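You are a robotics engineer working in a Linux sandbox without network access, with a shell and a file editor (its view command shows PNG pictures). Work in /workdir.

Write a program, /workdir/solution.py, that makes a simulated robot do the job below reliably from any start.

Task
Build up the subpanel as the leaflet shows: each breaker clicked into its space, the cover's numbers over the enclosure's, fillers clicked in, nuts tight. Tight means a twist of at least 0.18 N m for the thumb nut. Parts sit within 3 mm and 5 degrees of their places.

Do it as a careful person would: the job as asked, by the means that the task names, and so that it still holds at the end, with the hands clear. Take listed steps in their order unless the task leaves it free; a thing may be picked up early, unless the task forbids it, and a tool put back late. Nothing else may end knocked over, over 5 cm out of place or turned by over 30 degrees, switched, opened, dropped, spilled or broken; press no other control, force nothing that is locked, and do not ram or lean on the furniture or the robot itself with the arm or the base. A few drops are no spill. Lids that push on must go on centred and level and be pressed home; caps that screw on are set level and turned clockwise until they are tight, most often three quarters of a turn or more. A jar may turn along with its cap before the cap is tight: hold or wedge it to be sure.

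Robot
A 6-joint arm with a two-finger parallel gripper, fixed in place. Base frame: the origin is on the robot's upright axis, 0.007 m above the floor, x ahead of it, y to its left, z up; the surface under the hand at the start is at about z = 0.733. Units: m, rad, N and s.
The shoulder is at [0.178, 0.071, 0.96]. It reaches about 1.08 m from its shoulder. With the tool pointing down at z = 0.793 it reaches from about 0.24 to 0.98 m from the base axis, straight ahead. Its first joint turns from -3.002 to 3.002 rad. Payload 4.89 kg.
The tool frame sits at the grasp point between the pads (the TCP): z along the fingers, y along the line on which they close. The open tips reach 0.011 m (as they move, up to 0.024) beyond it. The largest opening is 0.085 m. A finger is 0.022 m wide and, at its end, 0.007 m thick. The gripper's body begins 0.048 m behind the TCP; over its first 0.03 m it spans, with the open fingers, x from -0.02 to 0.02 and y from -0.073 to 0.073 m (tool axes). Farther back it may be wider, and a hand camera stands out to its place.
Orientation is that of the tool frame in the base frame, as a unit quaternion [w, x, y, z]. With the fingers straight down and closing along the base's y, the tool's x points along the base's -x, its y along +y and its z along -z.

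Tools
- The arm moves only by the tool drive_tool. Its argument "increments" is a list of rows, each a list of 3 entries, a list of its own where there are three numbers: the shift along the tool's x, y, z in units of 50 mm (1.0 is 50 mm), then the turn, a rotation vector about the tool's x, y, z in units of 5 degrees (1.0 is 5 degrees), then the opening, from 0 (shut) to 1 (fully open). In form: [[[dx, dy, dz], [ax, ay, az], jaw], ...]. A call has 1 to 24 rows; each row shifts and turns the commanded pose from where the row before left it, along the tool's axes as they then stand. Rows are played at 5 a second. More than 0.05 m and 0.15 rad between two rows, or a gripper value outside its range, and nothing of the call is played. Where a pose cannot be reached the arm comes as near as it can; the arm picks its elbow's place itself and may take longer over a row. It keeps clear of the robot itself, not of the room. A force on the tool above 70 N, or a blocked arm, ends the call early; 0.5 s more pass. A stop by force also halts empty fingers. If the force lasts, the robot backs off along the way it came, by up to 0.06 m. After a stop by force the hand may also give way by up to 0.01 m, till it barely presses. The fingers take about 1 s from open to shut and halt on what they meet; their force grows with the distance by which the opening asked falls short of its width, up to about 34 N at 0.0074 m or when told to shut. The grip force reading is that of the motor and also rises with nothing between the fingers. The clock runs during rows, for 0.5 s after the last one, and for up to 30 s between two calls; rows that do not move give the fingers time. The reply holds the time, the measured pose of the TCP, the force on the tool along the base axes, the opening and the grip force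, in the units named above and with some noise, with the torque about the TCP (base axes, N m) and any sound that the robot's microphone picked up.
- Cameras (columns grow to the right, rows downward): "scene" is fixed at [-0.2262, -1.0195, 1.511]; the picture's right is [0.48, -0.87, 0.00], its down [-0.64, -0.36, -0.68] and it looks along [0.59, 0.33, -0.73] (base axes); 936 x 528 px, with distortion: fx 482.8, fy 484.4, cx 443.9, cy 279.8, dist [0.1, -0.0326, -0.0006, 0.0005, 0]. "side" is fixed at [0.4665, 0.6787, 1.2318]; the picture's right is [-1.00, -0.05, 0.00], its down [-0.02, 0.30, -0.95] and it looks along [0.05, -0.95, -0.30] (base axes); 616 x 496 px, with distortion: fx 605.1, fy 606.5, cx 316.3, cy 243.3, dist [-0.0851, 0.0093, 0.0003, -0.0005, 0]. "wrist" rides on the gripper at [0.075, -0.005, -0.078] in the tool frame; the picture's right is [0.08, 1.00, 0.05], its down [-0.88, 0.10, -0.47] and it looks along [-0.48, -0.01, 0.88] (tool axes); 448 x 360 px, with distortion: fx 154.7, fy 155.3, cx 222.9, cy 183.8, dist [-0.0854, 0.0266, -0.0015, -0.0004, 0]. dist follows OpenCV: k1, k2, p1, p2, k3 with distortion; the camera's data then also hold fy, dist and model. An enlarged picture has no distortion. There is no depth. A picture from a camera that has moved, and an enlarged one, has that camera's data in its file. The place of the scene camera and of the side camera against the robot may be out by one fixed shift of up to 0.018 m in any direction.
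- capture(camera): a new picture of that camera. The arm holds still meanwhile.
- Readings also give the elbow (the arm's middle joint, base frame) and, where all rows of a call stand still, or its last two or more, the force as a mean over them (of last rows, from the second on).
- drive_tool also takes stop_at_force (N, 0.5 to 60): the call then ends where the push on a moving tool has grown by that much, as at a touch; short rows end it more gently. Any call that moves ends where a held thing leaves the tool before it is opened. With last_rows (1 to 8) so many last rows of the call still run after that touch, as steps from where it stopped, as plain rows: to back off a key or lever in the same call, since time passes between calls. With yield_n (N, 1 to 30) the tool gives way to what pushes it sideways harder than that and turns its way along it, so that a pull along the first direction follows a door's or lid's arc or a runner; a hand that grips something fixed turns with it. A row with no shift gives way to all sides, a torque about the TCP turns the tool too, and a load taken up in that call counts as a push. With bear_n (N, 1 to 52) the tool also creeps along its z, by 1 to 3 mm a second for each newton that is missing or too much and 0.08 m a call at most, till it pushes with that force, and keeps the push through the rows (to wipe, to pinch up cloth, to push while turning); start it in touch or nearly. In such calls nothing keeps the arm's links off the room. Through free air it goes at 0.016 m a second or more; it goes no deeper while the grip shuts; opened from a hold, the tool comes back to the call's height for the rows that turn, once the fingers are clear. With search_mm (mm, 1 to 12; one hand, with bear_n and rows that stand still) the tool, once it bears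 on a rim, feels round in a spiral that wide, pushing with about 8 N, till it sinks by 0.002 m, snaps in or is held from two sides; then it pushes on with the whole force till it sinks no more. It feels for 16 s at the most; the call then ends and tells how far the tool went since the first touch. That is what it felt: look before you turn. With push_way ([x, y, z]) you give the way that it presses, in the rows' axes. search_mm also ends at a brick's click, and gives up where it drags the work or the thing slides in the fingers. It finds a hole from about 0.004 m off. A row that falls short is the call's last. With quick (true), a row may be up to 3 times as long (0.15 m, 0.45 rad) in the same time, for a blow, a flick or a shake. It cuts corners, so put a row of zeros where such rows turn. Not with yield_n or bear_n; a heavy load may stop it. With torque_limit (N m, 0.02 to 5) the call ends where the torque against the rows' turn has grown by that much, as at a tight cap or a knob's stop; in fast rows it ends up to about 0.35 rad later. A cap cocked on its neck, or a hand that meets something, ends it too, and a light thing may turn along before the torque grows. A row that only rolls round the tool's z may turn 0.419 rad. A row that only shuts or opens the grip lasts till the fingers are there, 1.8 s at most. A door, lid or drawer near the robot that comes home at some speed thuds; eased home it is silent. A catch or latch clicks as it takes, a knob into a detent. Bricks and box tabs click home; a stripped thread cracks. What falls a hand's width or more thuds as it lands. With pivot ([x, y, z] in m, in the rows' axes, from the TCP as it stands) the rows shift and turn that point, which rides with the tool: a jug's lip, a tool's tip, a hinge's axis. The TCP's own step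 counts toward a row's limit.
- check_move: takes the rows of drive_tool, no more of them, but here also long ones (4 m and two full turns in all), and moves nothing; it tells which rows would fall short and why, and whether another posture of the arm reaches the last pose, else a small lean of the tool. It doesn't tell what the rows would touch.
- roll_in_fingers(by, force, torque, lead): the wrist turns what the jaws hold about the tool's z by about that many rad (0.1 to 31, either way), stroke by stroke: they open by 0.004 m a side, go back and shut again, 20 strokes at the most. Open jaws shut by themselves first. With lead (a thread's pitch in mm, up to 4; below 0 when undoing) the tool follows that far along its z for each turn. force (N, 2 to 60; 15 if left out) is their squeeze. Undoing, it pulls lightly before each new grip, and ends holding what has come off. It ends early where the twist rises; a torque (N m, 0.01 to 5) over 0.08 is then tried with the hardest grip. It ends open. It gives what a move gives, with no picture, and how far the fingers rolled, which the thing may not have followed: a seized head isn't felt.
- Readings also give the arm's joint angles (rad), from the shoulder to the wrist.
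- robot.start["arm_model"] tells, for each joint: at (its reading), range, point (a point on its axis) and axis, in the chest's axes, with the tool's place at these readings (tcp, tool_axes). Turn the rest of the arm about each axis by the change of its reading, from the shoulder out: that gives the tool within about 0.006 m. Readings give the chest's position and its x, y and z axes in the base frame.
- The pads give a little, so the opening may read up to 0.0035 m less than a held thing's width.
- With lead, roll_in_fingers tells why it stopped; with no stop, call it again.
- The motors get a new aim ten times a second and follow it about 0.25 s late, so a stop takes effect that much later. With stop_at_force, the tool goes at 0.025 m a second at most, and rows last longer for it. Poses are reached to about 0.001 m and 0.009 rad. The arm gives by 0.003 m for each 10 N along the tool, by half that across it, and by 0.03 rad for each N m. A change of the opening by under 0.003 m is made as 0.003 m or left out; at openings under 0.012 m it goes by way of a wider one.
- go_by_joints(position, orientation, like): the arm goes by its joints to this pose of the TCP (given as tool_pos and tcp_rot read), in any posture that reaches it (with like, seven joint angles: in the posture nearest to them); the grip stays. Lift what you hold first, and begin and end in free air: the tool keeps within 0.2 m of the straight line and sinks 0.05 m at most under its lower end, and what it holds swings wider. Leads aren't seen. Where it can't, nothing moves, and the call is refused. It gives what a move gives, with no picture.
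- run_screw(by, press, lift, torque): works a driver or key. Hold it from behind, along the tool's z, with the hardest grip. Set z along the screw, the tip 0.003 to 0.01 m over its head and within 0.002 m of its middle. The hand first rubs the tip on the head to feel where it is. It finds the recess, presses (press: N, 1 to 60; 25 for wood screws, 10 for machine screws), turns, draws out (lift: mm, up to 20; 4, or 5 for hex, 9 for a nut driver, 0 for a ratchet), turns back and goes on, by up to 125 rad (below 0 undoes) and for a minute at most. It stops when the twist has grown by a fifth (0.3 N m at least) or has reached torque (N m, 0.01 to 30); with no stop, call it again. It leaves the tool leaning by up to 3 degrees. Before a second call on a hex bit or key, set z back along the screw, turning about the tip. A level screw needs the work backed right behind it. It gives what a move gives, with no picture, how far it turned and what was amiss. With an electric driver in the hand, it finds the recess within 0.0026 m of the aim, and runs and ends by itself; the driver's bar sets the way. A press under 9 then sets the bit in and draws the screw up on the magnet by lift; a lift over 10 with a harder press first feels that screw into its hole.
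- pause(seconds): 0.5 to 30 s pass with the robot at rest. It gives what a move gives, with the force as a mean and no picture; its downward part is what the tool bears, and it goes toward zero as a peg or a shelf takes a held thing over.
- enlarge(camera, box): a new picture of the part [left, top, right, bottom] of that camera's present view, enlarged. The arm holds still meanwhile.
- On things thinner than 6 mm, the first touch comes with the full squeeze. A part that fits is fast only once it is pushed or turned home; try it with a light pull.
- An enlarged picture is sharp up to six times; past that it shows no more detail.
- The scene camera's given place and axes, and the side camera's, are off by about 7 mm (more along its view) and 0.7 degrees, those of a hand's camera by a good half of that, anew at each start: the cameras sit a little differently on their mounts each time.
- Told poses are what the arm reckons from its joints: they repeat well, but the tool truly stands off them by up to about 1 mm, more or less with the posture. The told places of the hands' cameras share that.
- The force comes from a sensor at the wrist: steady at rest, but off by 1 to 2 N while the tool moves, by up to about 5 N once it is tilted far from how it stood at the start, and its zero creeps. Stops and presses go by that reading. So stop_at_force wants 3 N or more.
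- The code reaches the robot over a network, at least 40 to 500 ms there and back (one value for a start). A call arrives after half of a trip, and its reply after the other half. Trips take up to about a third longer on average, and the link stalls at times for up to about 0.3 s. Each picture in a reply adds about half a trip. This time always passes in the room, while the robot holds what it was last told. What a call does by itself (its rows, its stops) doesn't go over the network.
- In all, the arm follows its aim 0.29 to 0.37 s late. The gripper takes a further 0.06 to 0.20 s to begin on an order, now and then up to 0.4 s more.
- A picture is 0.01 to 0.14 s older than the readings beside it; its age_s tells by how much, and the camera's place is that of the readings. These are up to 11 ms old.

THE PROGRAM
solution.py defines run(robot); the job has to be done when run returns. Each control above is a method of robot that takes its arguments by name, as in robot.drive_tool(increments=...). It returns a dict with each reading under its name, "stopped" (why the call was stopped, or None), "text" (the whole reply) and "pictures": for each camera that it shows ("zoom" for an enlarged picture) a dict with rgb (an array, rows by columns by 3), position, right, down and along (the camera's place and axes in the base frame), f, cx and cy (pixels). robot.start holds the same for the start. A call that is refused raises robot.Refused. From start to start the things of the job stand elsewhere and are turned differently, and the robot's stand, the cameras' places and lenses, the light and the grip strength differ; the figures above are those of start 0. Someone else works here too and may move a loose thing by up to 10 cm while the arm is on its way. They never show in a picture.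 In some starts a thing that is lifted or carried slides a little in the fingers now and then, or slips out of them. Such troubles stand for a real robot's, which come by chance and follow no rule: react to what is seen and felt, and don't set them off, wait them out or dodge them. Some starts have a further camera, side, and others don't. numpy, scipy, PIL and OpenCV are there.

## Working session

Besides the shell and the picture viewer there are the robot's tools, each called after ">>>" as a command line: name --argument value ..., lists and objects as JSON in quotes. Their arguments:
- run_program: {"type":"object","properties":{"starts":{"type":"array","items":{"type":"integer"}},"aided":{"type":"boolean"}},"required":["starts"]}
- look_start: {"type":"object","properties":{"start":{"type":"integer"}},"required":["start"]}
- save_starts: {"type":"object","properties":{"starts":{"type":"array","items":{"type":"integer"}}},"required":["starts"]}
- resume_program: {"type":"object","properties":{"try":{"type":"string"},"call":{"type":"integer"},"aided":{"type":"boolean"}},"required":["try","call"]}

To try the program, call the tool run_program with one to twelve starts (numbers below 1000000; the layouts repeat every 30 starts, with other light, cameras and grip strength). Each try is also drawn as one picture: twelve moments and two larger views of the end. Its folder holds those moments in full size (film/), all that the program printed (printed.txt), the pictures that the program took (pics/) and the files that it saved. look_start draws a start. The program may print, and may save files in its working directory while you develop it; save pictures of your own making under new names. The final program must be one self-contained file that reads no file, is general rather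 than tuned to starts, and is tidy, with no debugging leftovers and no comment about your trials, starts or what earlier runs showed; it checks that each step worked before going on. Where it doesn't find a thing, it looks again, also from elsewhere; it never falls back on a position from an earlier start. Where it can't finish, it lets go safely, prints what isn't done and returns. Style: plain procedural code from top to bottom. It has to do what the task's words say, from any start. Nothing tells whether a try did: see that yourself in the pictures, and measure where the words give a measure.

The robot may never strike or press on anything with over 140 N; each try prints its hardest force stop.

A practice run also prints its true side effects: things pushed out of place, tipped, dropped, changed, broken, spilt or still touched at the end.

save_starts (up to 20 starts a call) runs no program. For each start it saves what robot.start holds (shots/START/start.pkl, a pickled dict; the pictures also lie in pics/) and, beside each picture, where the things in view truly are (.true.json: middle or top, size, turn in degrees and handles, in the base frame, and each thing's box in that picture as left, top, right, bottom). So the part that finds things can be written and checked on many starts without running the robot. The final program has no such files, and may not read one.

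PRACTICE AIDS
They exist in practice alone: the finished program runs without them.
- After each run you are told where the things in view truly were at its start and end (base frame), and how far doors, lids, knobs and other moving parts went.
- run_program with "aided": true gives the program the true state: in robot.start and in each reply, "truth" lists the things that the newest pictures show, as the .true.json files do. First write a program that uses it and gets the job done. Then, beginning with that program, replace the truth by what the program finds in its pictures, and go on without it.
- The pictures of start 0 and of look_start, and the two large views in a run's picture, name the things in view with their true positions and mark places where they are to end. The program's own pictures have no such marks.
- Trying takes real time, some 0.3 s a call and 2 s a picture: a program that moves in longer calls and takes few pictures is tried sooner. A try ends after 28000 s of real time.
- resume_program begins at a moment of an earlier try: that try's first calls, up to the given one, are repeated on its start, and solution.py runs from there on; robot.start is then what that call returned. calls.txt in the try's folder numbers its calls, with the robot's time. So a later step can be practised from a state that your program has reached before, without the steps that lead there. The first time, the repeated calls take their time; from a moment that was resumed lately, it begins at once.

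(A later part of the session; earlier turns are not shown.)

```bash
cd /workdir && cat src/00_head.py src/10_geom.py src/15_shapes.py src/20_arm.py src/22_grips.py
```

```text
"""Build up a subpanel: breakers, cover, fillers and thumb nuts, as its leaflet shows.

The wrist camera is calibrated on the enclosure. Each part is then found by its colours, measured by
fitting its outline, and measured again in the fingers before it is pressed or turned home.
Poses are 4 x 4 matrices in the base frame; lengths are metres unless they are marked as mm.
"""
import itertools

import cv2
import numpy as np
from numpy.linalg import inv, norm
from scipy.spatial import ConvexHull
from scipy.spatial.transform import Rotation

MM = 0.001
DEG = np.pi / 180
X, Y, Z = np.eye(3)


# ---------------------------------------------------------------- poses

def make_pose(axes, place):
    pose = np.eye(4)
    pose[:3, :3], pose[:3, 3] = axes, place
    return pose


def shift(vector):
    return make_pose(np.eye(3), vector)


def turn(vector):
    return make_pose(cv2.Rodrigues(np.array(vector, float))[0], 0)


def nudge(step):
    """The pose for a shift (three numbers) and a rotation vector (three more)."""
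    return shift(step[:3]) @ turn(step[3:6])


def slid(pose, step):
    """The pose after a level shift (two numbers) and a turn on the spot (a third)."""
    return make_pose(turn(step[2] * Z)[:3, :3] @ pose[:3, :3], pose[:3, 3] + [step[0], step[1], 0])


def apply(pose, points):
    return np.asarray(points) @ pose[:3, :3].T + pose[:3, 3]


def turn_between(first, second):
    """The rotation vector from one pose to another, in the axes of the first."""
    return Rotation.from_matrix(first[:3, :3].T @ second[:3, :3]).as_rotvec()


def heading(vector):
    return np.arctan2(vector[1], vector[0])


def level(angle):
    return np.array([np.cos(angle), np.sin(angle), 0])


def wrap(angle):
    return (angle + np.pi) % (2 * np.pi) - np.pi


def box(x, y, z):
    """A box as its lowest and highest corner; a single number is a half width."""
    return np.sort([np.array([-s, s] if np.isscalar(s) else s, float) for s in (x, y, z)]).T


def corners(boxes):
    return np.array([corner for b in boxes for corner in itertools.product(*b.T)])


def within(points, boxes):
    """Which points lie inside one of the boxes."""
    points = np.asarray(points)[:, None]
    return ((points > boxes[:, 0]) & (points < boxes[:, 1])).all(2).any(1)


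def bounds(boxes, extra=0.0):
    """The corners of one box round all of these."""
    return corners([np.array([boxes[:, 0].min(0) - extra, boxes[:, 1].max(0) + extra])])


# ---------------------------------------------------------------- the parts (mm, scaled to the size seen)

PITCH = 25.4            # from one space to the next
SPACES = 12
PAN = 8.2               # height on which the breakers seat
RIM = 62.0              # height on which the cover lies
STUD_TOP = 78.0
STUDS = [(-167, -60), (167, 60), (167, -60), (-167, 60)]
SHEET = 2.0             # the cover's thickness
PLUG = 4.8              # how far a filler reaches into the cover
LEAD = MM / (2 * np.pi)  # how far a nut goes for each radian (m)
SHOULDER, HEAD = 47.0, 65.0
POLES = {"red": 1, "blue": 1, "yellow": 1, "green": 2}
EASEL = 60 * DEG        # the leaflet's slope
PLAN = (133.4, 44.1, 0)  # the middle of the leaflet's drawing from above
PLAN_SCALE = 0.3365
SIDES = (-1, 1)


def space_x(index):
    return (index - (SPACES - 1) / 2) * PITCH


def half_width(colour):
    return POLES[colour] * PITCH / 2 - 0.6


def make_shapes(unit):
    """Each kind of part as boxes and upright drums (x, y, bottom, top, radius), with its origin at its foot."""
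    shapes = {colour: dict(boxes=[box(half_width(colour), 36, (0, SHOULDER)),
                                  box(half_width(colour), 20, (SHOULDER, HEAD)),
                                  box(toggle, (-12.6, -4.4), (HEAD, 73))])
              for colour, toggle in (("red", 4), ("blue", 4), ("yellow", 6), ("green", 18))}
    walls = ([box(180, (77.9 * s, 80 * s), (0, RIM)) for s in SIDES]
             + [box((177.9 * s, 180 * s), 80, (0, RIM)) for s in SIDES]
             + [box((156 * s, 180 * s), 80, (RIM - 2, RIM)) for s in SIDES] + [box(180, 80, (0, 3))])
    studs = [box((x - 2, x + 2), (y - 2, y + 2), (RIM, STUD_TOP)) for x, y in STUDS]
    shapes["enclosure"] = dict(boxes=walls + studs + [box(156, 40, (0, PAN))],
                               drums=[(x, y, STUD_TOP, STUD_TOP, 2.1) for x, y in STUDS],
                               drawn=len(walls), seamless=True, folds=True)
    shapes["cover"] = dict(boxes=[box(180, (21.1 * s, 80 * s), (0, SHEET)) for s in SIDES]
                           + [box((153.6 * s, 180 * s), 80, (0, SHEET)) for s in SIDES]
                           + [box(29.7, (53.1 * s, 58.9 * s), (SHEET, 23.7)) for s in SIDES],
                           drums=[(x, y, SHEET, SHEET, -4.3) for x, y in STUDS], seamless=True)
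    shapes["leaflet"] = dict(boxes=[box(208.5, (0, 294), (-1, 0)), box(218, (-5, 305), (-45, 3))], drawn=1)
    shapes["label"] = dict(boxes=[box((-134, -56), (34, 70), (0, SHEET))])
    shapes["camera"] = dict(boxes=[box(60, 60, (-100, 20))])
    shapes["filler"] = dict(boxes=[box(12.2, 24, (PLUG, 7)), box(7.3, 3.7, (7, 19.9)), box(10.7, 20.7, (0, PLUG))],
                            seamless=True, white=True)
    shapes["nut"] = dict(boxes=[box(11, 11, (0, 14.3))], drawn=0,
                         drums=[(0, 0, 4.4, 14.3, 11.9), (0, 0, 14.3, 14.3, -3.3)])
    for kind, shape in shapes.items():
        for key in ("boxes", "drums"):
            shape[key] = np.array(shape.get(key, [])) * (MM if kind == "leaflet" else unit)
    return shapes


def stances(boxes):
    """The poses in which a part can rest on a level top, with its middle over the origin; upright comes first."""
    points, volumes = corners(boxes), (boxes[:, 1] - boxes[:, 0]).prod(1)
    middle = volumes @ boxes.mean(1) / volumes.sum()
    found = []
    for *normal, offset in np.unique(ConvexHull(points).equations.round(6), axis=0):
        pose = make_pose(Rotation.align_vectors([-Z], [normal])[0].as_matrix(), 0) @ shift(-middle)
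        lying = apply(pose, points)
        foot = lying[lying[:, 2] < lying[:, 2].min() + 0.1 * MM, :2].astype(np.float32) / MM
        if cv2.pointPolygonTest(cv2.convexHull(foot), (0, 0), True) * MM > -0.1 * lying[:, 2].min():
            found.append(shift(-lying[:, 2].min() * Z) @ pose)
    return sorted(found, key=lambda pose: -pose[2, 2])


# ---------------------------------------------------------------- the arm and the hand

OPEN = 0.085
FINGER = 0.011          # half a finger's width


def measure_arm(start):
    """The first joint's place and the links' lengths, from the robot's own model."""
    model = start["arm_model"]
    points, axes = np.array(model["point"]), np.array(model["axis"])
    upper, fore = (norm(np.cross(points[j] - points[i], axes[1])) for i, j in ((1, 3), (3, 4)))
    return dict(base=points[0] + start["chest position"], upper=upper, fore=fore, aside=(points[5] - points[0]) @ axes[1],
                wrist=abs((points[6] - points[5]) @ axes[5]), hand=(model["tcp"] - points[5]) @ axes[6],
                reach=upper + fore - 4 * MM, roll=model["range"][6][1] - 0.06)


def posture_of(arm, tool):
    """The base's swing, the wrist's distance and height, and the three wrist angles for a tool pose."""
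    centre = tool[:3, 3] - arm["hand"] * tool[:3, 2] - arm["base"]
    swing = heading(centre) - np.arcsin(min(arm["aside"] / norm(centre[:2]), 1))
    ahead, left = level(swing), level(swing + np.pi / 2)
    pitch = np.arctan2(tool[:3, 2] @ ahead, -tool[2, 2])
    link = np.cos(pitch) * ahead + np.sin(pitch) * Z
    wrist = centre - arm["wrist"] * link
    return np.array([swing, wrist @ ahead, wrist[2], pitch, np.arcsin(np.clip(tool[:3, 2] @ left, -1, 1)),
                     np.arctan2(tool[:3, 1] @ link, -tool[:3, 0] @ link)])


def tool_at(arm, posture):
    swing, distance, height, pitch, sideways, roll = posture
    return (shift(arm["base"]) @ turn(swing * Z) @ shift([distance, arm["aside"], height]) @ turn(-pitch * Y)
            @ shift(arm["wrist"] * X) @ turn(sideways * X) @ turn(np.pi * Y) @ turn(roll * Z) @ shift(arm["hand"] * Z))


def spare_reach(arm, tool):
    """How much farther the arm could stretch; below zero where it can't take this pose."""
    posture = posture_of(arm, tool)
    if abs(posture[5]) > arm["roll"] or posture[1] < 0.2:
        return -1.0
    return arm["reach"] - norm(posture[1:3])


def hand_pose(place, facing, lean=0.0):
    """Fingers down, with the camera looking along the heading given and the fingers leaning that way."""
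    return shift(place) @ turn(facing * Z) @ turn((np.pi - lean) * Y)


def tip_reach(gap):
    """How far the fingertips stand beyond the TCP; they swing on links 57.5 mm long."""
    return np.sqrt(0.0575 ** 2 - (gap / 2 - 0.0055) ** 2) - 0.0333


def hand_boxes(gap):
    """What the hand hides from its camera."""
    half, tip = gap / 2 / MM, tip_reach(gap) / MM
    return np.array([box(12.5, (s * (half - 1), s * (half + 9)), (tip - 40, tip + 1)) for s in SIDES]
                    + [box(21, (s * (half - 1), s * (half + 33)), (-60, tip - 36)) for s in SIDES]
                    + [box(22, 76, (-80, -47))]) * MM


def hand_balls(cell, gap):
    """The hand as balls (x, y, z, radius) in the tool frame."""
    half, tip = gap / 2 / MM, tip_reach(gap) / MM
    balls = [(x, s * (half + y), tip - back, 0) for s in SIDES for x in (-11, 0, 11) for y in (0, 7.5)
             for back in (0, 6, 13, 21, 30)]
    balls += [(x, s * y, z, radius) for s in SIDES for wide, y, z, radius in (
        (12, half + 8, tip - 44, 8), (7, half + 17, tip - 47, 8), (7, half + 25, tip - 51, 8),
        (7, half / 2 + 43, tip / 2 - 64, 9), (7, 60, -80, 11), (11, half / 2 + 10, -55, 10), (10, 0, -62, 13),
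        (10, 30, -85, 17)) for x in (-wide, wide)]
    balls += [(-45, y, z, 16) for y in (-9, 9) for z in (-98, -120)] + [(0, 0, z, 42) for z in (-125, -160, -195)]
    return np.vstack([np.array(balls) * MM, np.r_[apply(cell["mount"], -0.015 * Z), 0.025]])


def arm_balls(arm, tool):
    """The wrist and the forearm as balls in the base frame."""
    swing, distance, height = posture_of(arm, tool)[:3]
    centre = tool[:3, 3] - arm["hand"] * tool[:3, 2]
    end = arm["base"] + distance * level(swing) + height * Z
    corner = end + arm["aside"] * level(swing + np.pi / 2)
    stretch = np.hypot(distance, height)
    bend = (stretch ** 2 + arm["upper"] ** 2 - arm["fore"] ** 2) / (2 * stretch * arm["upper"])
    rise = np.arctan2(height, distance) + np.arccos(np.clip(bend, -1, 1))
    elbow = arm["base"] + arm["upper"] * (np.cos(rise) * level(swing) + np.sin(rise) * Z)
    places = [centre, (centre + corner) / 2, corner, (corner + end) / 2, *np.linspace(end, elbow, 7)]
    return np.c_[places, [0.062, 0.048] * 2 + [0.062] + [0.052] * 5 + [0.08]]


def make_grips(unit):
    """For each part, the ways to hold it: the tool's pose in its frame, the width, and whether it can be fitted so."""
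    steep, aslant, around = (0, 8, -8, 16, -16), (0, 15, -15, 30, -30, 45, -45), range(-180, 180, 15)
    # Each row: the closing axis, the width, the fingertips' place, its shift with the lean, the depth, the leans.
    table = {colour: [(Y, 40, (0, 0, SHOULDER + 2), (14, 0, 12), 0, steep),
                      *[(Y, 72, (0, 0, 26), (0, 0, 0), depth, around) for depth in (6, 0)],
                      (Y, 40, (0, 0, SHOULDER + 2), (0, 0, 12), 0, range(-90, 91, 15)),
                      (X, 2 * half_width(colour), (0, 0, 26), (0, 0, 0), 0, around),
                      *[(Z, HEAD, (0, y, HEAD / 2), (0, 0, 0), 0, around) for y in (10, 20)]] for colour in POLES}
    table["cover"] = [(axis, width, (0, 56 * side, SHEET + 2), (0, 0, 12), 0, leans)
                      for axis, width, leans in ((Y, 5.8, steep), (Y, 5.8, aslant), (X, 59.4, aslant)) for side in SIDES]
    table["filler"] = [(Y, 7.4, (0, 0, 9), (0, 0, 12), 0, steep), (Y, 7.4, (0, 0, 9), (0, 0, 12), 0, aslant),
                       (X, 15.4, (0, 0, 9), (0, 0, 12), 0, aslant), (Y, 48, (0, 0, 5), (0, 0, 0), 0, around)]
    table["nut"] = [(Y, 24.7, (0, 0, 5), (0, 0, 0), 0, steep[:1]), (Y, 24.7, (0, 0, 2.5), (0, 0, 12), 0, aslant),
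                    (Y, 24.7, (0, 0, 7), (0, 0, 0), -3, around)]
    grips = {kind: [] for kind in table}
    for kind, rows in table.items():
        alike = {"filler": 2, "nut": 12}.get(kind, 1)
        for axis, width, place, offset, depth, leans in rows:
            down = -X if axis is Z else -Z
            for lean, side, k in itertools.product(leans, SIDES, range(alike)):
                tips = shift((place + abs(np.sin(lean * DEG)) * np.array(offset)) * unit) @ turn(lean * DEG * axis)
                hand = make_pose(np.c_[np.cross(side * axis, down), side * axis, down], 0)
                if side == 1 or alike == 1:
                    grips[kind].append(dict(pose=tips @ hand @ shift((depth * unit - tip_reach(width * unit)) * Z),
                                            spin=turn(2 * np.pi * k / alike * Z), width=width * unit,
                                            final=set(leans) <= set(steep)))
    return grips
```

```bash
cd /workdir && cat src/25_colour.py src/30_edges.py src/35_search.py src/40_move.py
```

```text
# ---------------------------------------------------------------- telling colours apart

TINTS = ["wood", "grey", "pale", "white", "dark", "print", "red", "blue", "yellow", "green"]
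HUES = {"red": 36, "yellow": 89, "green": 168, "blue": -112}


def tint_of(colours):
    """Brightness and two colour differences, all as logarithms, so that shade hardly changes the last two."""
    red, green, blue = np.moveaxis(np.log(colours + 0.03), -1, 0)
    return np.stack([np.maximum(red, np.maximum(green, blue)), red - green, (red + green - 2 * blue) / 3 ** 0.5], -1)


def ramp(values, zero, one):
    return np.clip((values - zero) / (one - zero), 0, 1)


def sort_tints(view, wood, grey):
    """Give a view maps, from 0 to 1, of how much each pixel looks like each of the tints."""
    light, first, second = np.moveaxis(tint_of(view["colours"]) - [wood[0], *grey[1:]], -1, 0)
    warm = wood[1:] - grey[1:]
    strength, hue = np.hypot(first, second), np.arctan2(second, first)
    vivid = ramp(strength - norm(warm) * np.interp(light, (-1.2, -0.3, 0.1, 0.45, 0.6), (2.2, 1.75, 1.45, 0.9, 0.4)), 0, 0.15)
    plain = ramp(np.hypot(first - 0.1 * warm[0], second - 0.1 * warm[1]) / norm(warm)
                 / np.interp(light, (-1.3, -0.9, -0.6, 0, 0.4), (3.2, 2, 1.4, 1, 0.75)), 0.65, 0.35)
    maps = {name: ramp(abs(wrap(hue - HUES[name] * DEG)), wide * DEG, 0.6 * wide * DEG) * strong * ramp(light, -1.9, -1.4)
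            for name, wide, strong in (("red", 28, vivid), ("yellow", 28, vivid),
                                       ("green", 50, ramp(strength, 0.18, 0.28)), ("blue", 45, ramp(strength, 0.2, 0.32)))}
    maps["wood"] = ramp(abs(wrap(hue - heading(warm))), 45 * DEG, 25 * DEG) * (1 - plain) * (1 - vivid) * ramp(light, -1.9, -1.4)
    maps["dark"] = np.maximum(plain * ramp(light, 0.3, -0.3), ramp(light, -1.4, -1.9)) * (1 - maps["green"]) * (1 - maps["blue"])
    maps["grey"] = np.maximum(plain, maps["dark"])
    maps["pale"] = plain * ramp(light, -0.5, 0)
    around = cv2.medianBlur(np.clip(50 * light + 128, 0, 255).astype(np.uint8), 151)
    maps["white"] = maps["pale"] * ramp(light - (around - 128.0) / 50, 0.1, 0.3)
    maps["print"] = (ramp(cv2.blur(abs(light - cv2.blur(light, (7, 7))), (7, 7)), 0.02, 0.06)
                     * ramp(cv2.blur(maps["pale"], (15, 15)), 0.1, 0.4))
    view["tints"] = np.stack([maps[name] for name in TINTS]).astype(np.float32)


# ---------------------------------------------------------------- fitting outlines to pictures

def project(view, points):
    seen = (points - view["pose"][:3, 3]) @ view["pose"][:3, :3]
    return view["f"] * seen[..., :2] / np.maximum(seen[..., 2:], 1e-4) + view["centre"]


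def on_level(view, pixels, height):
    """Where the rays through these pixels meet a level plane."""
    flat = (np.asarray(pixels, float) - view["centre"]) / view["f"]
    rays = np.concatenate([flat, np.ones_like(flat[..., :1])], -1) @ view["pose"][:3, :3].T
    eye = view["pose"][:3, 3]
    return eye + rays * (height - eye[2]) / np.minimum(rays[..., 2:], -1e-3)


def sample(image, pixels):
    """Image values at a two-dimensional array of pixel places."""
    return cv2.remap(image, np.clip(pixels, -9, 9999).astype(np.float32), None, cv2.INTER_LINEAR,
                     borderMode=cv2.BORDER_REPLICATE)


def crossing(starts, ways, solid):
    """After how much of their ways lines enter a box, and after how much they leave it."""
    first, second = (solid[:, None] - starts) / np.where(abs(ways) < 1e-9, 1e-9, ways)
    return np.minimum(first, second).max(1), np.maximum(first, second).min(1)


def behind(points, eye, boxes):
    """Which points have one of the boxes between themselves and the eye."""
    found = np.zeros(len(points), bool)
    for solid in boxes:
        enter, leave = crossing(points, eye - points, solid)
        found |= (enter < leave) & (leave > 0) & (enter < 1)
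    return found


def in_sight(view, points, border=4):
    """Which points are in the picture and not behind the hand or another known thing."""
    pixels = project(view, points)
    found = ((pixels > border) & (pixels < np.array(view["tone"].shape[1::-1]) - 1 - border)).all(1)
    for pose, boxes in view["screens"]:
        back = inv(pose)
        found[found] = ~behind(apply(back, points[found]), apply(back, view["pose"][:3, 3]), boxes)
    return found


def outline(shape, eye, spacing):
    """Points on a shape's edges as an eye sees them, with the ways along and out, and whether each is a fold."""
    boxes, pieces = shape["boxes"][:shape.get("drawn")], []
    for solid, along, first, second in itertools.product(boxes, range(3), (0, 1), (0, 1)):
        across = [(along + 1) % 3, (along + 2) % 3]
        start = solid[0].copy()
        start[across] = solid[[first, second], across]
        faces = np.eye(3)[across] * [[SIDES[first]], [SIDES[second]]]
        facing = faces @ (eye - start) > 0
        fold = facing.all() and faces[:, 2].max() > 0 and shape.get("folds", False)
        length = solid[1, along] - solid[0, along]
        count = int(length / spacing)
        if count < 1 or not (fold or facing.sum() == 1):
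            continue
        own, other = faces[np.argsort(-faces[:, 2] if fold else ~facing)]
        points = start + np.outer((np.arange(count) + 0.5) / count * length, np.eye(3)[along])
        if shape.get("seamless"):
            for way in (other - own, own - other):
                points = points[~within(points + 0.2 * MM * way, boxes)]
        pieces.append(np.hstack([points, np.tile(np.r_[np.eye(3)[along], other, own, fold], (len(points), 1))]))
    for x, y, low, high, radius in shape["drums"]:
        angles = np.linspace(0, 2 * np.pi, max(12, int(2 * np.pi * abs(radius) / spacing)), endpoint=False)
        out = np.c_[np.cos(angles), np.sin(angles), 0 * angles]
        points = [x, y, 0] + radius * out
        points[:, 2] = np.where((((eye - points) * out).sum(1) > 0) == (eye[2] > low), low, high)
        pieces.append(np.c_[points, np.cross(Z, out), out, 0 * out + Z, 0 * angles])
    found = np.vstack(pieces)
    found = found[~behind(found[:, :3] + 0.3 * MM * (found[:, 6:9] + found[:, 9:12]), eye, boxes)]
    return found[:, :3], found[:, 3:6], found[:, 6:9], found[:, 12] > 0


def match_edges(view, shape, pose, reach):
    """For points along the expected outline, the likeliest edge within reach (m) across it."""
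    eye = apply(inv(pose), view["pose"][:3, 3])
    pixel = max(norm(eye), 0.08) / view["f"]
    found = outline(shape, eye, max(4 * pixel, 1 * MM))
    seen = in_sight(view, apply(pose, found[0]))
    points, ways, outs, folds = (values[seen] for values in found)
    if not len(points):
        return dict(points=points, normals=np.zeros((0, 2)), places=np.zeros(0), weights=np.zeros(0), slack=np.zeros(0))
    pixels, ahead, beside = (project(view, apply(pose, points + 0.1 * MM * way)) for way in (0, ways, outs))
    along = (ahead - pixels) / (norm(ahead - pixels, axis=1, keepdims=True) + 1e-12)
    normals = along[:, ::-1] * [1, -1]
    normals[((beside - pixels) * normals).sum(1) < 0] *= -1
    span = np.ceil(2 * max(reach / pixel, 2.0))
    steps = np.arange(-span - 3, span + 4) / 2
    lines = pixels[:, None] + steps[:, None] * normals[:, None]
    tone, wood = (sum(sample(image, lines + side * along[:, None]) for side in (-2, -1, 0, 1, 2)) / 5
                  for image in (view["tone"], view["tints"][0]))
    change = tone[:, 4:] - tone[:, :-4]
    slope = norm(change, axis=2)
    inner, steps = slope[:, 1:-1], steps[3:-3]
    darker, woodier = change.sum(2) < 0, np.maximum(wood[:, 4:] - wood[:, :-4], 0)
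    fitting = np.where(folds[:, None], darker, 0.25 + (darker if shape.get("white") else woodier))[:, 1:-1]
    merit = (inner >= slope[:, :-2]) * (inner > slope[:, 2:]) * fitting * np.sqrt(np.maximum(inner - 0.015, 0))
    best = (merit * (1 - 0.5 * (steps / steps[-1]) ** 2)).argmax(1)
    rows = np.arange(len(best))
    before, top, after = (slope[rows, best + k] for k in range(3))
    fine = np.clip(0.25 * (before - after) / np.minimum(before - 2 * top + after, -1e-6), -0.5, 0.5)
    return dict(points=points, normals=normals, places=(pixels * normals).sum(1) + steps[best] + fine,
                weights=ramp(top, 0.02, 0.1) * (merit[rows, best] > 0), slack=np.full(len(best), max(0.4 * reach / pixel, 0.5)))


def fit_edges(arrange, spreads, reaches):
    """Adjust some numbers until outlines lie on the pictures' edges.

    arrange(numbers) gives a list of (view, shape, pose); spreads say how far from zero each number is
    likely to be. Returns the numbers and the share of the visible outline that lies on an edge.
    """
    spreads = np.array(spreads, float)
    numbers = np.zeros(len(spreads))

    def misses(trial):
        return np.concatenate([(project(view, apply(pose, m["points"])) * m["normals"]).sum(1) - m["places"]
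                               for (view, _, pose), m in zip(arrange(trial * spreads), matches)])

    for reach in reaches:
        matches = [match_edges(*item, reach * MM) for item in arrange(numbers * spreads)]
        weights, slack = (np.concatenate([m[key] for m in matches]) for key in ("weights", "slack"))
        if weights.sum() < 6:
            return numbers * spreads, 0.0
        miss = misses(numbers)
        slopes = np.array([misses(numbers + 1e-3 * unit) - miss for unit in np.eye(len(numbers))]).T / 1e-3
        step = np.zeros(len(numbers))
        for _ in range(8):
            trust = weights * (slack / (slack ** 2 + (miss + slopes @ step) ** 2)) ** 2
            step = -np.linalg.solve(slopes.T * trust @ slopes + np.eye(len(numbers)), slopes.T @ (trust * miss) + numbers)
        numbers = numbers + step
    return numbers * spreads, float(np.mean((abs(misses(numbers)) < 1.5) & (weights > 0.15)))


# ---------------------------------------------------------------- searching for a pose by colours

def make_marks(unit):
    """For each kind of thing, groups of points on and around it, each with the tint that it has or lacks."""
    def flat(x, y, z):
        return box(x, y, (z, z))

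    def ring(x, y, z, width):
        return ([flat((s * x, s * (x + width)), y, z) for s in SIDES] + [flat(x, (s * y, s * (y + width)), z) for s in SIDES])

    groups = {colour: [(colour, [box(half_width(colour), 20, (SHOULDER, HEAD))]),
                       *[("dark", [box(half_width(colour), (0, 36 * s), (0, SHOULDER))]) for s in SIDES]] for colour in POLES}
    groups["enclosure"] = [("grey", [flat(178, 78, RIM)]), ("not pale", [flat(145, 70, RIM)]),
                           ("dark", [flat(145, (25 * s, 70 * s), RIM) for s in SIDES]),
                           *[("pale", [flat((158 * s, 178 * s), 76, RIM)]) for s in SIDES],
                           ("not grey", ring(184, 84, RIM, 25))]
    groups["cover"] = [("pale", ring(156, 24, SHEET, 22) + [flat((34 * s, 178 * s), (46 * t, 78 * t), SHEET)
                                                             for s in SIDES for t in SIDES]),
                       ("not pale", [flat(150, 19, SHEET)]), ("not pale", ring(183, 83, SHEET, 20)),
                       ("dark", [box(28, (54 * s, 58 * s), (SHEET, 23)) for s in SIDES]),
                       ("print", [flat((-128, -62), (42, 62), SHEET)])]
    groups["leaflet"] = [*[("pale", [flat((100 * s, 208 * s), (2, 130), 0)]) for s in SIDES], ("grey", [flat(208, (2, 295), 0)]),
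                         *[("not pale", [flat((214 * s, 240 * s), (-20, 90), 0)]) for s in SIDES],
                         ("wood", [flat(205, (-30, -4), 0)]),
                         ("print", [flat((x - 45, x + 45), (34, 54), 0) for x in (-134, 0, PLAN[0])])]
    groups["filler"] = [("pale", [box(11.5, 23, (4, 7)), box(7, 3, (7, 19))]), ("wood", ring(16, 27, 5, 10))]
    groups["nut"] = [("yellow", [box(8.3, 8.3, (5, 14))] + ring(7, 7, 14, 3)), ("wood", ring(15, 15, 10, 7))]
    groups["fallen filler"] = [("white", groups["filler"][0][1]), ("not white", ring(16, 27, 5, 6))]
    groups["fallen nut"] = [groups["nut"][0], ("not yellow", [box((14 * s, 17 * s), 8, (6, 13)) for s in SIDES]
                                               + [box(8, (14 * s, 17 * s), (6, 13)) for s in SIDES])]
    groups["toggle"] = [("dark", [box(3, (-12, -5), (HEAD + 2, 72.5))]), ("not dark", [box(3, (5, 12), (HEAD + 2, 72.5))])]
    stabs = [[box((space_x(k) - 0.3, space_x(k) + 0.3), (18 * s, 28 * s), (11, 18)) for k in range(SPACES)] for s in SIDES]
    groups["stabs"] = [("not red", stabs[0]), ("red", stabs[1])]
    dice, marks, shapes = np.random.default_rng(0), {}, make_shapes(1)
    for kind, listed in groups.items():
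        rows, size = [], MM if kind == "leaflet" else unit
        for index, (tint, boxes) in enumerate(listed):
            faces = [(b, axis, side) for b in boxes for axis in range(3) for side in (0, 1) if side or b[0, 2] < b[1, 2]]
            areas = np.array([np.delete(b[1] - b[0], axis).prod() for b, axis, _ in faces])
            for k in np.searchsorted(areas.cumsum() / areas.sum(), (np.arange(64) + 0.5) / 64):
                b, axis, side = faces[k]
                point, normal = dice.uniform(*b), np.eye(3)[axis] * SIDES[side]
                point[axis] = b[side, axis]
                if kind not in POLES or not within([point + normal], shapes[kind]["boxes"])[0]:
                    rows.append([*point * size, *normal, TINTS.index(tint.split()[-1]), "not" in tint, index])
        marks[kind] = np.array(rows, np.float32)
    return marks


def likeness(views, marks, poses):
    """For each pose, how well all groups of marks match the pictures, from 0 to 1."""
    tints, lacking, member = marks[:, 6].astype(int), marks[:, 7], np.eye(int(marks[-1, 8]) + 1)[marks[:, 8].astype(int)]
    hits, seen = 0.0, 0.0
    for view in views:
        relative = (inv(view["pose"]) @ poses).astype(np.float32)
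        x, y, z = (relative[:, k, :3] @ marks[:, :3].T + relative[:, k, 3:] for k in range(3))
        nx, ny, nz = (relative[:, k, :3] @ marks[:, 3:6].T for k in range(3))
        height, width = view["depth"].shape
        columns, rows = (np.clip(view["f"] * value / np.maximum(z, 1e-3) + (middle + 0.5), 0, size - 1).astype(np.int32)
                         for value, middle, size in zip((x, y), view["centre"].tolist(), (width, height)))
        weights = np.maximum(-(x * nx + y * ny + z * nz), 0) / np.sqrt(x * x + y * y + z * z) * (z < view["depth"][rows, columns])
        hits = hits + (abs(view["tints"][tints, rows, columns] - lacking) * weights) @ member
        seen = seen + weights @ member
    doubt = 0.04 * min(len(views), 6) * member.sum(0)
    return np.exp(np.log((hits + 0.2 * doubt) / (seen + doubt)).mean(1))


def jolted(poses, steps, pivot):
    """The poses, each shifted (three numbers), turned (three more) and scaled (a seventh) about a point of its own."""
    poses = poses + np.zeros((len(steps), 1, 1))
    middles = poses[:, :3, :3] @ pivot + poses[:, :3, 3] + steps[:, :3]
    poses[:, :3, :3] = Rotation.from_rotvec(steps[:, 3:6]).as_matrix() @ poses[:, :3, :3] * (1 + steps[:, 6:, None])
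    poses[:, :3, 3] = middles - poses[:, :3, :3] @ pivot
    return poses


def search(views, marks, poses, spreads, pivot=0 * Z):
    """The best pose near the best of these, and its likeness; spreads are of the place, the turn and the size."""
    dice, count = np.random.default_rng(0), 768
    if len(poses) > count:
        rough = [likeness(views, marks[::4], chunk) for chunk in np.array_split(poses, len(poses) // 2000 + 1)]
        poses = poses[np.argsort(-np.concatenate(rough))[:count]]
    scores = likeness(views, marks, poses)
    for k, kept in enumerate((96, 48, 24, 12, 6, 3, 2, 1)):
        best = np.argsort(-scores)[:kept]
        children = min(count // len(best), 100)
        steps = dice.normal(size=(len(best) * children, 7)) * spreads * 0.75 ** k
        steps[::children] = 0
        poses = jolted(np.repeat(poses[best], children, axis=0), steps, pivot)
        scores = likeness(views, marks, poses).reshape(len(best), children)
        poses, scores = poses[np.arange(len(best)) * children + scores.argmax(1)], scores.max(1)
    return poses[0], scores[0]


def tinted_middle(marks):
    """The middle of the first group of marks, by whose tint a part is recognised."""
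    own = marks[marks[:, 8] == 0, :3]
    return (own.min(0) + own.max(0)) / 2


def spread_out(places, headings, stances=(np.eye(4),)):
    """All poses at these places with these headings and stances."""
    turned = np.array([turn(angle * Z) @ stance for angle in headings for stance in stances])
    poses = np.tile(turned, (len(places), 1, 1))
    poses[:, :3, 3] += np.repeat(places, len(turned), axis=0)
    return poses


def grid(middle, radius, step):
    """Level places round a middle, the nearest first."""
    line = np.arange(-(radius // step), radius // step + 1) * step
    offsets = np.array(sorted(itertools.product(line, line, [0]), key=norm))
    return middle + offsets[norm(offsets, axis=1) <= radius]


# ---------------------------------------------------------------- moving

def take_reading(cell, reply):
    w, x, y, z = reply["tcp_rot"]
    cell["tool"] = make_pose(Rotation.from_quat([x, y, z, w]).as_matrix(), reply["tool_pos"])
    cell["reading"] = reply
    cell["clicked"] |= any(word in str(reply.get("heard")) for word in ("snap", "click"))
    return reply


def drive(cell, poses, step=0.045, swing=0.14, **options):
    """Drive the commanded pose through these poses in straight lines, and return the last reply."""
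    rows, before = [], cell["aim"]
    for pose in poses:
        way, twist = pose[:3, 3] - before[:3, 3], turn_between(before, pose)
        count = int(max(1, np.ceil(norm(way) / step), np.ceil(norm(twist) / swing)))
        for k in range(count):
            axes = (before @ turn(twist * k / count))[:3, :3]
            rows.append([(way @ axes / count / 0.05).tolist(), (twist / count / (5 * DEG)).tolist(), cell["gap"] / OPEN])
        before = pose
    for first in range(0, len(rows), 24):
        reply = take_reading(cell, cell["robot"].drive_tool(increments=rows[first:first + 24], **options))
        if reply["stopped"]:
            break
    cell["aim"] = cell["tool"] if reply["stopped"] or "bear_n" in options else before
    return reply


def set_gap(cell, gap):
    cell["gap"] = float(np.clip(gap, 0, OPEN))
    return drive(cell, [cell["aim"]])


def swing_path(arm, first, last):
    """Tool poses on the way from one to another, all in reach and within the wrist's range."""
    begin, end = posture_of(arm, first), posture_of(arm, last)
    shares = np.linspace(0, 1, 9)
    rough = [tool_at(arm, begin + share * (end - begin)) for share in shares]
    count = max(max(norm(b[:3, 3] - a[:3, 3]) / 0.041, norm(turn_between(a, b)) / 0.135) for a, b in zip(rough, rough[1:]))
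    path = []
    for share in np.linspace(0, 1, int(8 * count) + 2)[1:]:
        posture = begin + share * (end - begin)
        posture[2] += (1 - share) * first[2, 3] + share * last[2, 3] - tool_at(arm, posture)[2, 3]
        posture[1] = min(posture[1], np.sqrt(arm["reach"] ** 2 - posture[2] ** 2))
        path.append(tool_at(arm, posture))
    return path


def settle(cell, pose):
    """Go straight to a pose in free air, and correct what the readings show to be left."""
    reply = drive(cell, [pose])
    for _ in range(2):
        miss = pose[:3, 3] - cell["tool"][:3, 3]
        if reply["stopped"] or abs(miss).max() < 0.65 * MM:
            break
        cell["aim"] = shift(-miss * (abs(miss) > 0.55 * MM)) @ pose
        reply = drive(cell, [pose])
    return reply
```

```bash
cd /workdir && cat src/42_room.py src/45_cam.py src/50_find.py
```

```text
# ---------------------------------------------------------------- keeping clear of things

MARGIN = 1.5 * MM
HOVER = 0.105           # above the table: clear of everything but the leaflet


def solids_of(cell, things):
    return [(thing["pose"], cell["shapes"][thing["kind"]]["boxes"]) for thing in things]


def others(cell, thing):
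    return [other for other in cell["things"] if other is not thing]


def obstacles(cell, things, measured=None):
    """The boxes of these things as frames and half sizes; those of roughly known things are padded."""
    frames, halves = [], []
    for thing in things:
        for solid in cell["shapes"][thing["kind"]]["boxes"]:
            frames.append(inv(thing["pose"] @ shift(solid.mean(0)))[:3])
            halves.append(np.ptp(solid, axis=0) / 2 + (0 if thing is measured or thing.get("fitted") else 3 * MM))
    return np.vstack(frames), np.concatenate(halves)


def clearance(room, balls):
    frames, halves = room
    beyond = np.maximum(abs(balls[:, :3] @ frames[:, :3].T + frames[:, 3]) - halves, 0) ** 2
    return (np.sqrt((beyond[:, 0::3] + beyond[:, 1::3] + beyond[:, 2::3]).min(1)) - balls[:, 3]).min()


def lattice(boxes, pose):
    """Boxes as balls of no size."""
    points = np.vstack([np.stack(np.meshgrid(*[np.linspace(low, high, int((high - low) / 0.02) + 2) for low, high in solid.T]),
                                 -1).reshape(-1, 3) for solid in boxes])
    return np.c_[apply(pose, points), np.zeros(len(points))]


def balls_at(cell, tool, hand):
    return np.vstack([np.c_[apply(tool, hand[:, :3]), hand[:, 3]], arm_balls(cell["arm"], tool)])


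def is_free(cell, room, tools, hand):
    """Whether the arm reaches all these poses with the hand's balls clear of the things and the table."""
    if any(spare_reach(cell["arm"], tool) < -1e-6 for tool in tools):
        return False
    return all((balls[:, 2] - balls[:, 3]).min() - cell["table"] > MARGIN and clearance(room, balls) > MARGIN
               for balls in (balls_at(cell, tool, hand) for tool in tools))


def within_reach(arm, tool):
    """The pose, drawn in toward the robot and rolled back as far as needed."""
    posture = posture_of(arm, tool)
    posture[1] = np.clip(posture[1], 0.21, np.sqrt(arm["reach"] ** 2 - posture[2] ** 2))
    posture[5] = np.clip(posture[5], 1e-3 - arm["roll"], arm["roll"] - 1e-3)
    return tool_at(arm, posture)


def travel(cell, goal):
    """Take the hand, and what it holds, to a pose by the lowest way that is clear."""
    if norm(turn_between(cell["aim"], cell["tool"])) > 0.012:
        cell["aim"] = cell["tool"]
    arm, held, room = cell["arm"], cell["held"], obstacles(cell, cell["things"])
    hand = hand_balls(cell, max(cell["gap"], cell["reading"]["finger_gap"]))
    if held:
        hand = np.vstack([hand, lattice(cell["shapes"][held["kind"]]["boxes"], held["in hand"])])
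    nearby = norm(goal[:2, 3] - cell["aim"][:2, 3]) < 0.1
    for height in (0.03, 0.06, HOVER, 0.14, 0.2, 0.26, 0.32)[0 if nearby else 2:]:
        stops = [cell["aim"], goal]
        for pose in stops[:]:
            lowest = (apply(pose, hand[:, :3])[:, 2] - hand[:, 3]).min()
            stops.insert(-1, within_reach(arm, shift(max(cell["table"] + height - lowest, 0) * Z) @ pose))
        path = [pose for first, last in zip(stops, stops[1:]) if abs(last - first).max() > 1e-4
                for pose in swing_path(arm, first, last)]
        if is_free(cell, room, path, hand):
            break
    else:
        raise RuntimeError("there is no clear way for the hand")
    stopped = path and drive(cell, path)["stopped"]
    if stopped or norm(goal[:3, 3] - cell["tool"][:3, 3]) > 0.01:
        cell["aim"] = cell["tool"]
        raise RuntimeError(f"the hand did not arrive ({stopped})")


# ---------------------------------------------------------------- taking pictures

def camera_pose(picture):
    axes = np.c_[picture["right"], picture["down"], picture["along"]]
    return make_pose(Rotation.from_matrix(axes).as_matrix(), picture["position"])


def look(cell, points):
    """A wrist picture, enlarged to the part of the view in which these points lie."""
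    lens = cell["robot"].start["pictures"]["wrist"]
    size = np.array(lens["rgb"].shape[1::-1])
    seen = apply(inv(cell["tool"] @ cell["mount"]), points)
    flat = np.clip(seen[:, :2] / np.maximum(seen[:, 2:], 1e-3), -1.6, 1.6)
    square = np.minimum((flat ** 2).sum(1, keepdims=True), 2)
    k1, k2 = lens.get("dist", (0, 0))[:2]
    pixels = np.clip(lens["f"] * flat * (1 + k1 * square + k2 * square ** 2) + [lens["cx"], lens["cy"]], 0, size)
    half = size / 2 * np.clip((np.ptp(pixels, axis=0) / size).max(), 1 / 6, 1)
    middle = np.clip((pixels.min(0) + pixels.max(0)) / 2, half, size - half)
    area = np.r_[middle - half, middle + half].round().astype(int).tolist()
    picture = cell["robot"].enlarge(camera="wrist", box=area)["pictures"]["zoom"]
    return make_view(cell, picture)


def make_view(cell, picture):
    told = camera_pose(picture)
    colours = cv2.GaussianBlur(picture["rgb"].astype(np.float32) / 255, (0, 0), 0.7)
    view = dict(told=told, pose=told @ cell["correction"], tool=cell["tool"], colours=colours, tone=colours ** 0.7,
                f=float(picture["f"]), centre=np.array([picture["cx"], picture["cy"]]) - 0.5, screens=[],
                depth=np.pad(np.full(np.array(colours.shape[:2]) - 2, 9, np.float32), 1, constant_values=-9))
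    if "wood" in cell:
        sort_tints(view, cell["wood"], cell["grey"])
    return screened(view, [(cell["tool"], hand_boxes(cell["reading"]["finger_gap"]))])


def screened(view, solids, allowance=0.0):
    """The view without what lies behind these solids, each a pose and its boxes, or just in front of them."""
    depth, screens = view["depth"].copy(), list(view["screens"])
    for pose, boxes in solids:
        camera, shown = inv(pose) @ view["pose"], []
        for solid in boxes:
            padded, mask = solid + [[-2 * MM], [2 * MM]], np.zeros(depth.shape, np.uint8)
            pixels = np.clip(project(view, apply(pose, corners([padded]))), -30000, 30000)
            rows, columns = cv2.fillConvexPoly(mask, cv2.convexHull(pixels.round().astype(np.int32)), 1).nonzero()
            rays = np.c_[(np.c_[columns, rows] - view["centre"]) / view["f"], np.ones(len(rows))] @ camera[:3, :3].T
            enter, leave = crossing(camera[:3, 3], rays, padded)
            hit = (enter < leave) & (enter > 0)
            depth[rows[hit], columns[hit]] = np.minimum(depth[rows[hit], columns[hit]], enter[hit] - allowance)
            shown.append(hit.any())
        screens += [(pose, boxes[shown])] * any(shown)
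    return {**view, "depth": depth, "screens": screens}


# ---------------------------------------------------------------- finding things

SMALL = ["green", "red", "blue", "yellow", "nut", "filler"]
ROUGH = (0.015, 0.015, 0.003, 0, 0, 0.08, 0.03)


def the(cell, kind):
    return next(thing for thing in cell["things"] if thing["kind"] == kind)


def bearing_of(cell, place):
    return heading(place - cell["arm"]["base"])


def survey(cell, bearings, distance=0.78, side=1):
    """Pictures of the table from high above, at these bearings from the robot."""
    views = []
    cell["gap"] = OPEN
    for bearing in bearings:
        below = shift([*cell["arm"]["base"][:2], cell["table"]]) @ turn(bearing * Z)
        place = apply(below, [distance, 0.05 * side, 0.36])
        travel(cell, within_reach(cell["arm"], hand_pose(place, bearing + side * np.pi / 2, -15 * DEG)))
        views.append(look(cell, apply(below, corners([box((0.38, 1.15), 0.3, 0)]))))
    return views


def survey_table(cell, variant=0):
    """Two rows of pictures over the work; each variant takes them from other places."""
    bearings = bearing_of(cell, the(cell, "enclosure")["pose"][:3, 3]) + np.arange(-28, 53, 16) * DEG
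    side, inward = SIDES[1 - variant % 2], 0.05 * (variant // 2 % 3)
    return (survey(cell, bearings[:0:-1] - 8 * DEG, 0.55 + inward, side) + survey(cell, bearings, 0.8 - inward, side))


def tints_at(views, points):
    return tint_of(np.vstack([sample(view["colours"], project(view, points)[None])[0][in_sight(view, points)]
                              for view in views]))


def set_size(cell, unit):
    shapes = make_shapes(unit)
    cell.update(unit=unit, shapes=shapes, marks=make_marks(unit), grips=make_grips(unit),
                stances={kind: stances(shapes[kind]["boxes"]) for kind in SMALL + ["cover"]})


def find_large(cell, views, kind, middle):
    """Add the enclosure, the cover or the leaflet to the known things, with a rough pose and size."""
    stance = turn(EASEL * X * (kind == "leaflet"))
    poses = spread_out(grid(middle, 0.6, 0.03), np.arange(0, 360, 12) * DEG, [stance])
    pose, score = search(views, cell["marks"][kind], poses, ROUGH)
    if score < 0.5:
        raise RuntimeError(f"the {kind} was not found")
    cell["things"].append(dict(kind=kind, pose=pose, fitted=kind == "enclosure"))


def relocate(cell, views, kind, sizes=(1,)):
    """Measure the enclosure, the cover or the leaflet anew, wherever near its last place it is now."""
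    thing, shape = the(cell, kind), cell["shapes"][kind]
    views, known = [screened(view, solids_of(cell, others(cell, thing))) for view in views], thing["pose"]
    fits = [fit_on_level(views, shape, known, 4)]
    for size in sizes:
        poses = spread_out(grid(known[:3, 3], 0.2, 0.02), np.arange(-40, 41, 8) * DEG, [make_pose(size * known[:3, :3], 0)])
        rough = best_match(cell, views, kind, poses, (0.01, 0.01, 0, 0, 0, 0.06, 0))[0]
        fits += [fit_on_level(views, shape, rough, reach) for reach in (12, 30)]
    move_thing(cell, thing, max(fits, key=lambda fit: fit[1])[0])


def first_look(cell, variant):
    """Learn the table's tint and find the enclosure, round the place at which the scene camera is aimed."""
    scene = camera_pose(cell["robot"].start["pictures"]["scene"])
    middle = apply(scene, (cell["table"] - scene[2, 3]) / scene[2, 2] * Z)
    views = survey(cell, bearing_of(cell, middle) + np.array([-1, 0, 1]) * (14 + 7 * variant) * DEG, 0.74, SIDES[1 - variant % 2])
    tints = tints_at(views, grid(middle, 0.3, 0.01))
    cell["wood"] = np.median(tints[tints[:, 2] > np.percentile(tints[:, 2], 35)], axis=0)
    cell["grey"] = cell["wood"] - [0, 0.12, 0.32]
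    for view in views:
        sort_tints(view, cell["wood"], cell["grey"])
    find_large(cell, views, "enclosure", middle)


def circle_round(cell, points):
    """Pictures of some points from all round."""
    middle, views = np.r_[points.mean(0)[:2], cell["table"]], []
    bearing, room, hand = bearing_of(cell, middle), obstacles(cell, cell["things"]), hand_balls(cell, OPEN) + [0, 0, 0, 0.02]
    cell["gap"] = OPEN
    for aside, height, facing, lean in ((0.15, 0.19, 90, -30), (-0.08, 0.19, 90, -30), (-0.1, 0.21, 90, 15), (0, 0.2, 0, 0),
                                        (0, 0.24, 0, -25), (0.1, 0.21, -90, 15), (0.08, 0.19, -90, -30), (-0.15, 0.19, -90, -30)):
        place = middle + aside * level(bearing + np.pi / 2) + height * Z
        tools = [within_reach(cell["arm"], hand_pose(place + rise * Z, bearing + facing * DEG, lean * DEG))
                 for rise in (0, 0.06, 0.12, 0.18)]
        travel(cell, next((tool for tool in tools if is_free(cell, room, [tool], hand)), tools[-1]))
        views.append(look(cell, points))
    return views


def calibrate(cell, near, far):
    """Fit the camera's mounting, the table's height and the parts' size to the outlines of enclosure and cover."""
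    enclosure, cover, views = the(cell, "enclosure"), the(cell, "cover"), near + far
    size, floor = norm(enclosure["pose"][:3, 0]), enclosure["pose"][2, 3]
    rough = [shift([*thing["pose"][:2, 3], floor]) @ turn(heading(thing["pose"][:3, 0]) * Z) for thing in (enclosure, cover)]

    def poses(numbers):
        return [shift(numbers[6] * Z) @ slid(pose, step) for pose, step in zip(rough, numbers[8:14].reshape(2, 3))]

    def arrange(numbers):
        scaled, correction = poses(numbers) @ np.diag([size + numbers[7]] * 3 + [1]), nudge(numbers[:6])
        moved = [{**view, "pose": shift(error) @ view["told"] @ correction} for view, error in zip(views, numbers[14:].reshape(-1, 3))]
        return ([(view, cell["shapes"]["enclosure"], scaled[0]) for view in moved]
                + [(view, cell["shapes"]["cover"], scaled[1]) for view in moved[len(near):]])

    spreads = [0.004] * 3 + [0.008] * 3 + [0.01, 0.02] + [0.01, 0.01, 0.03] * 2 + [0.4 * MM] * 3 * len(views)
    numbers, share = fit_edges(arrange, spreads, (16, 16, 12, 12, 9, 9, 6, 6, 4, 4, 3, 3, 2, 2, 1.2, 0.8))
    if share < 0.65:
        raise RuntimeError("the camera could not be calibrated on the enclosure")
    enclosure["pose"], cover["pose"] = poses(numbers)
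    cell.update(correction=nudge(numbers[:6]), table=floor + numbers[6])
    for view in views:
        view["pose"] = view["told"] @ cell["correction"]
    mounts = np.array([inv(view["tool"]) @ view["pose"] for view in views])
    cell["mount"] = make_pose(Rotation.from_matrix(mounts[:, :3, :3]).mean().as_matrix(), mounts[:, :3, 3].mean(0))
    set_size(cell, cell["unit"] * (size + numbers[7]))


def right_way_round(cell, views, feature, pose):
    """The pose or its half turn, whichever puts a feature where the views show it, and how clearly so."""
    poses = np.array([pose, pose @ turn(np.pi * Z)])
    scores = likeness(views, cell["marks"][feature], poses)
    return poses[scores.argmax()], np.ptp(scores)


def likely_poses(cell, views, kind, floor):
    """Resting poses of a part that would account for the patches of its tint."""
    tint, middle = int(cell["marks"][kind][0, 6]), tinted_middle(cell["marks"][kind])
    turned = spread_out([0 * Z], np.arange(0, 360, 15) * DEG, cell["stances"][kind])
    offsets = turned[:, :3, :3] @ middle + turned[:, :3, 3]
    poses = [np.zeros((0, 4, 4))]
    for view in views:
        pixels = np.indices(view["depth"].shape).transpose(1, 2, 0)[..., ::-1]
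        depth = (on_level(view, pixels, floor + offsets[:, 2].max()) - view["pose"][:3, 3]) @ view["pose"][:3, 2]
        patches = (view["tints"][tint] > 0.5) & (depth < view["depth"])
        _, _, stats, centres = cv2.connectedComponentsWithStats(patches.astype(np.uint8))
        distances = norm(on_level(view, centres, floor) - view["pose"][:3, 3], axis=1)
        sizes = np.sqrt(stats[:, 4]) * distances / view["f"]
        for centre in centres[(sizes > 8 * MM) & (sizes < 75 * MM) & (distances < 0.8)]:
            poses.append(turned.copy())
            poses[-1][:, :3, 3] += on_level(view, centre, floor + offsets[:, 2:]) - offsets
    return np.concatenate(poses)


def best_match(cell, views, kind, poses, spreads=(0.004, 0.004, 0, 0, 0, 0.12, 0)):
    return search(views, cell["marks"][kind], poses, spreads, bounds(cell["shapes"][kind]["boxes"]).mean(0))


def stance_matches(cell, views, kind, poses):
    """The best pose and its likeness for each stance among these poses."""
    groups = [poses[poses[:, 2, :3] @ stance[2, :3] > 0.999] for stance in cell["stances"][kind]]
    return [best_match(cell, views, kind, group) for group in groups if len(group)]


def odds(kind, pose):
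    """Parts mostly stand upright, and breakers also lie on a side; other stances need clearer evidence."""
    return 1.0 if pose[2, 2] > 0.99 or (kind in POLES and abs(pose[2, 0]) > 0.99) else 0.85


def find_parts(cell, views, wanted):
    """Add to the known things as many of the wanted small parts as the views show."""
    for kinds, allowance in ((POLES, 0), (("nut", "filler"), 1)):
        views = [screened(view, solids_of(cell, cell["things"]), allowance) for view in views]
        for kind in sorted((kind for kind in wanted if kind in kinds), key=SMALL.index):
            found = stance_matches(cell, views, kind, likely_poses(cell, views, kind, cell["table"]))
            pose, score = max(found, key=lambda entry: entry[1] * odds(kind, entry[0]), default=(None, 0))
            if score > 0.42:
                cell["things"].append(dict(kind=kind, pose=pose, score=score))
                views = [screened(view, solids_of(cell, cell["things"][-1:]), 0.06) for view in views]
```

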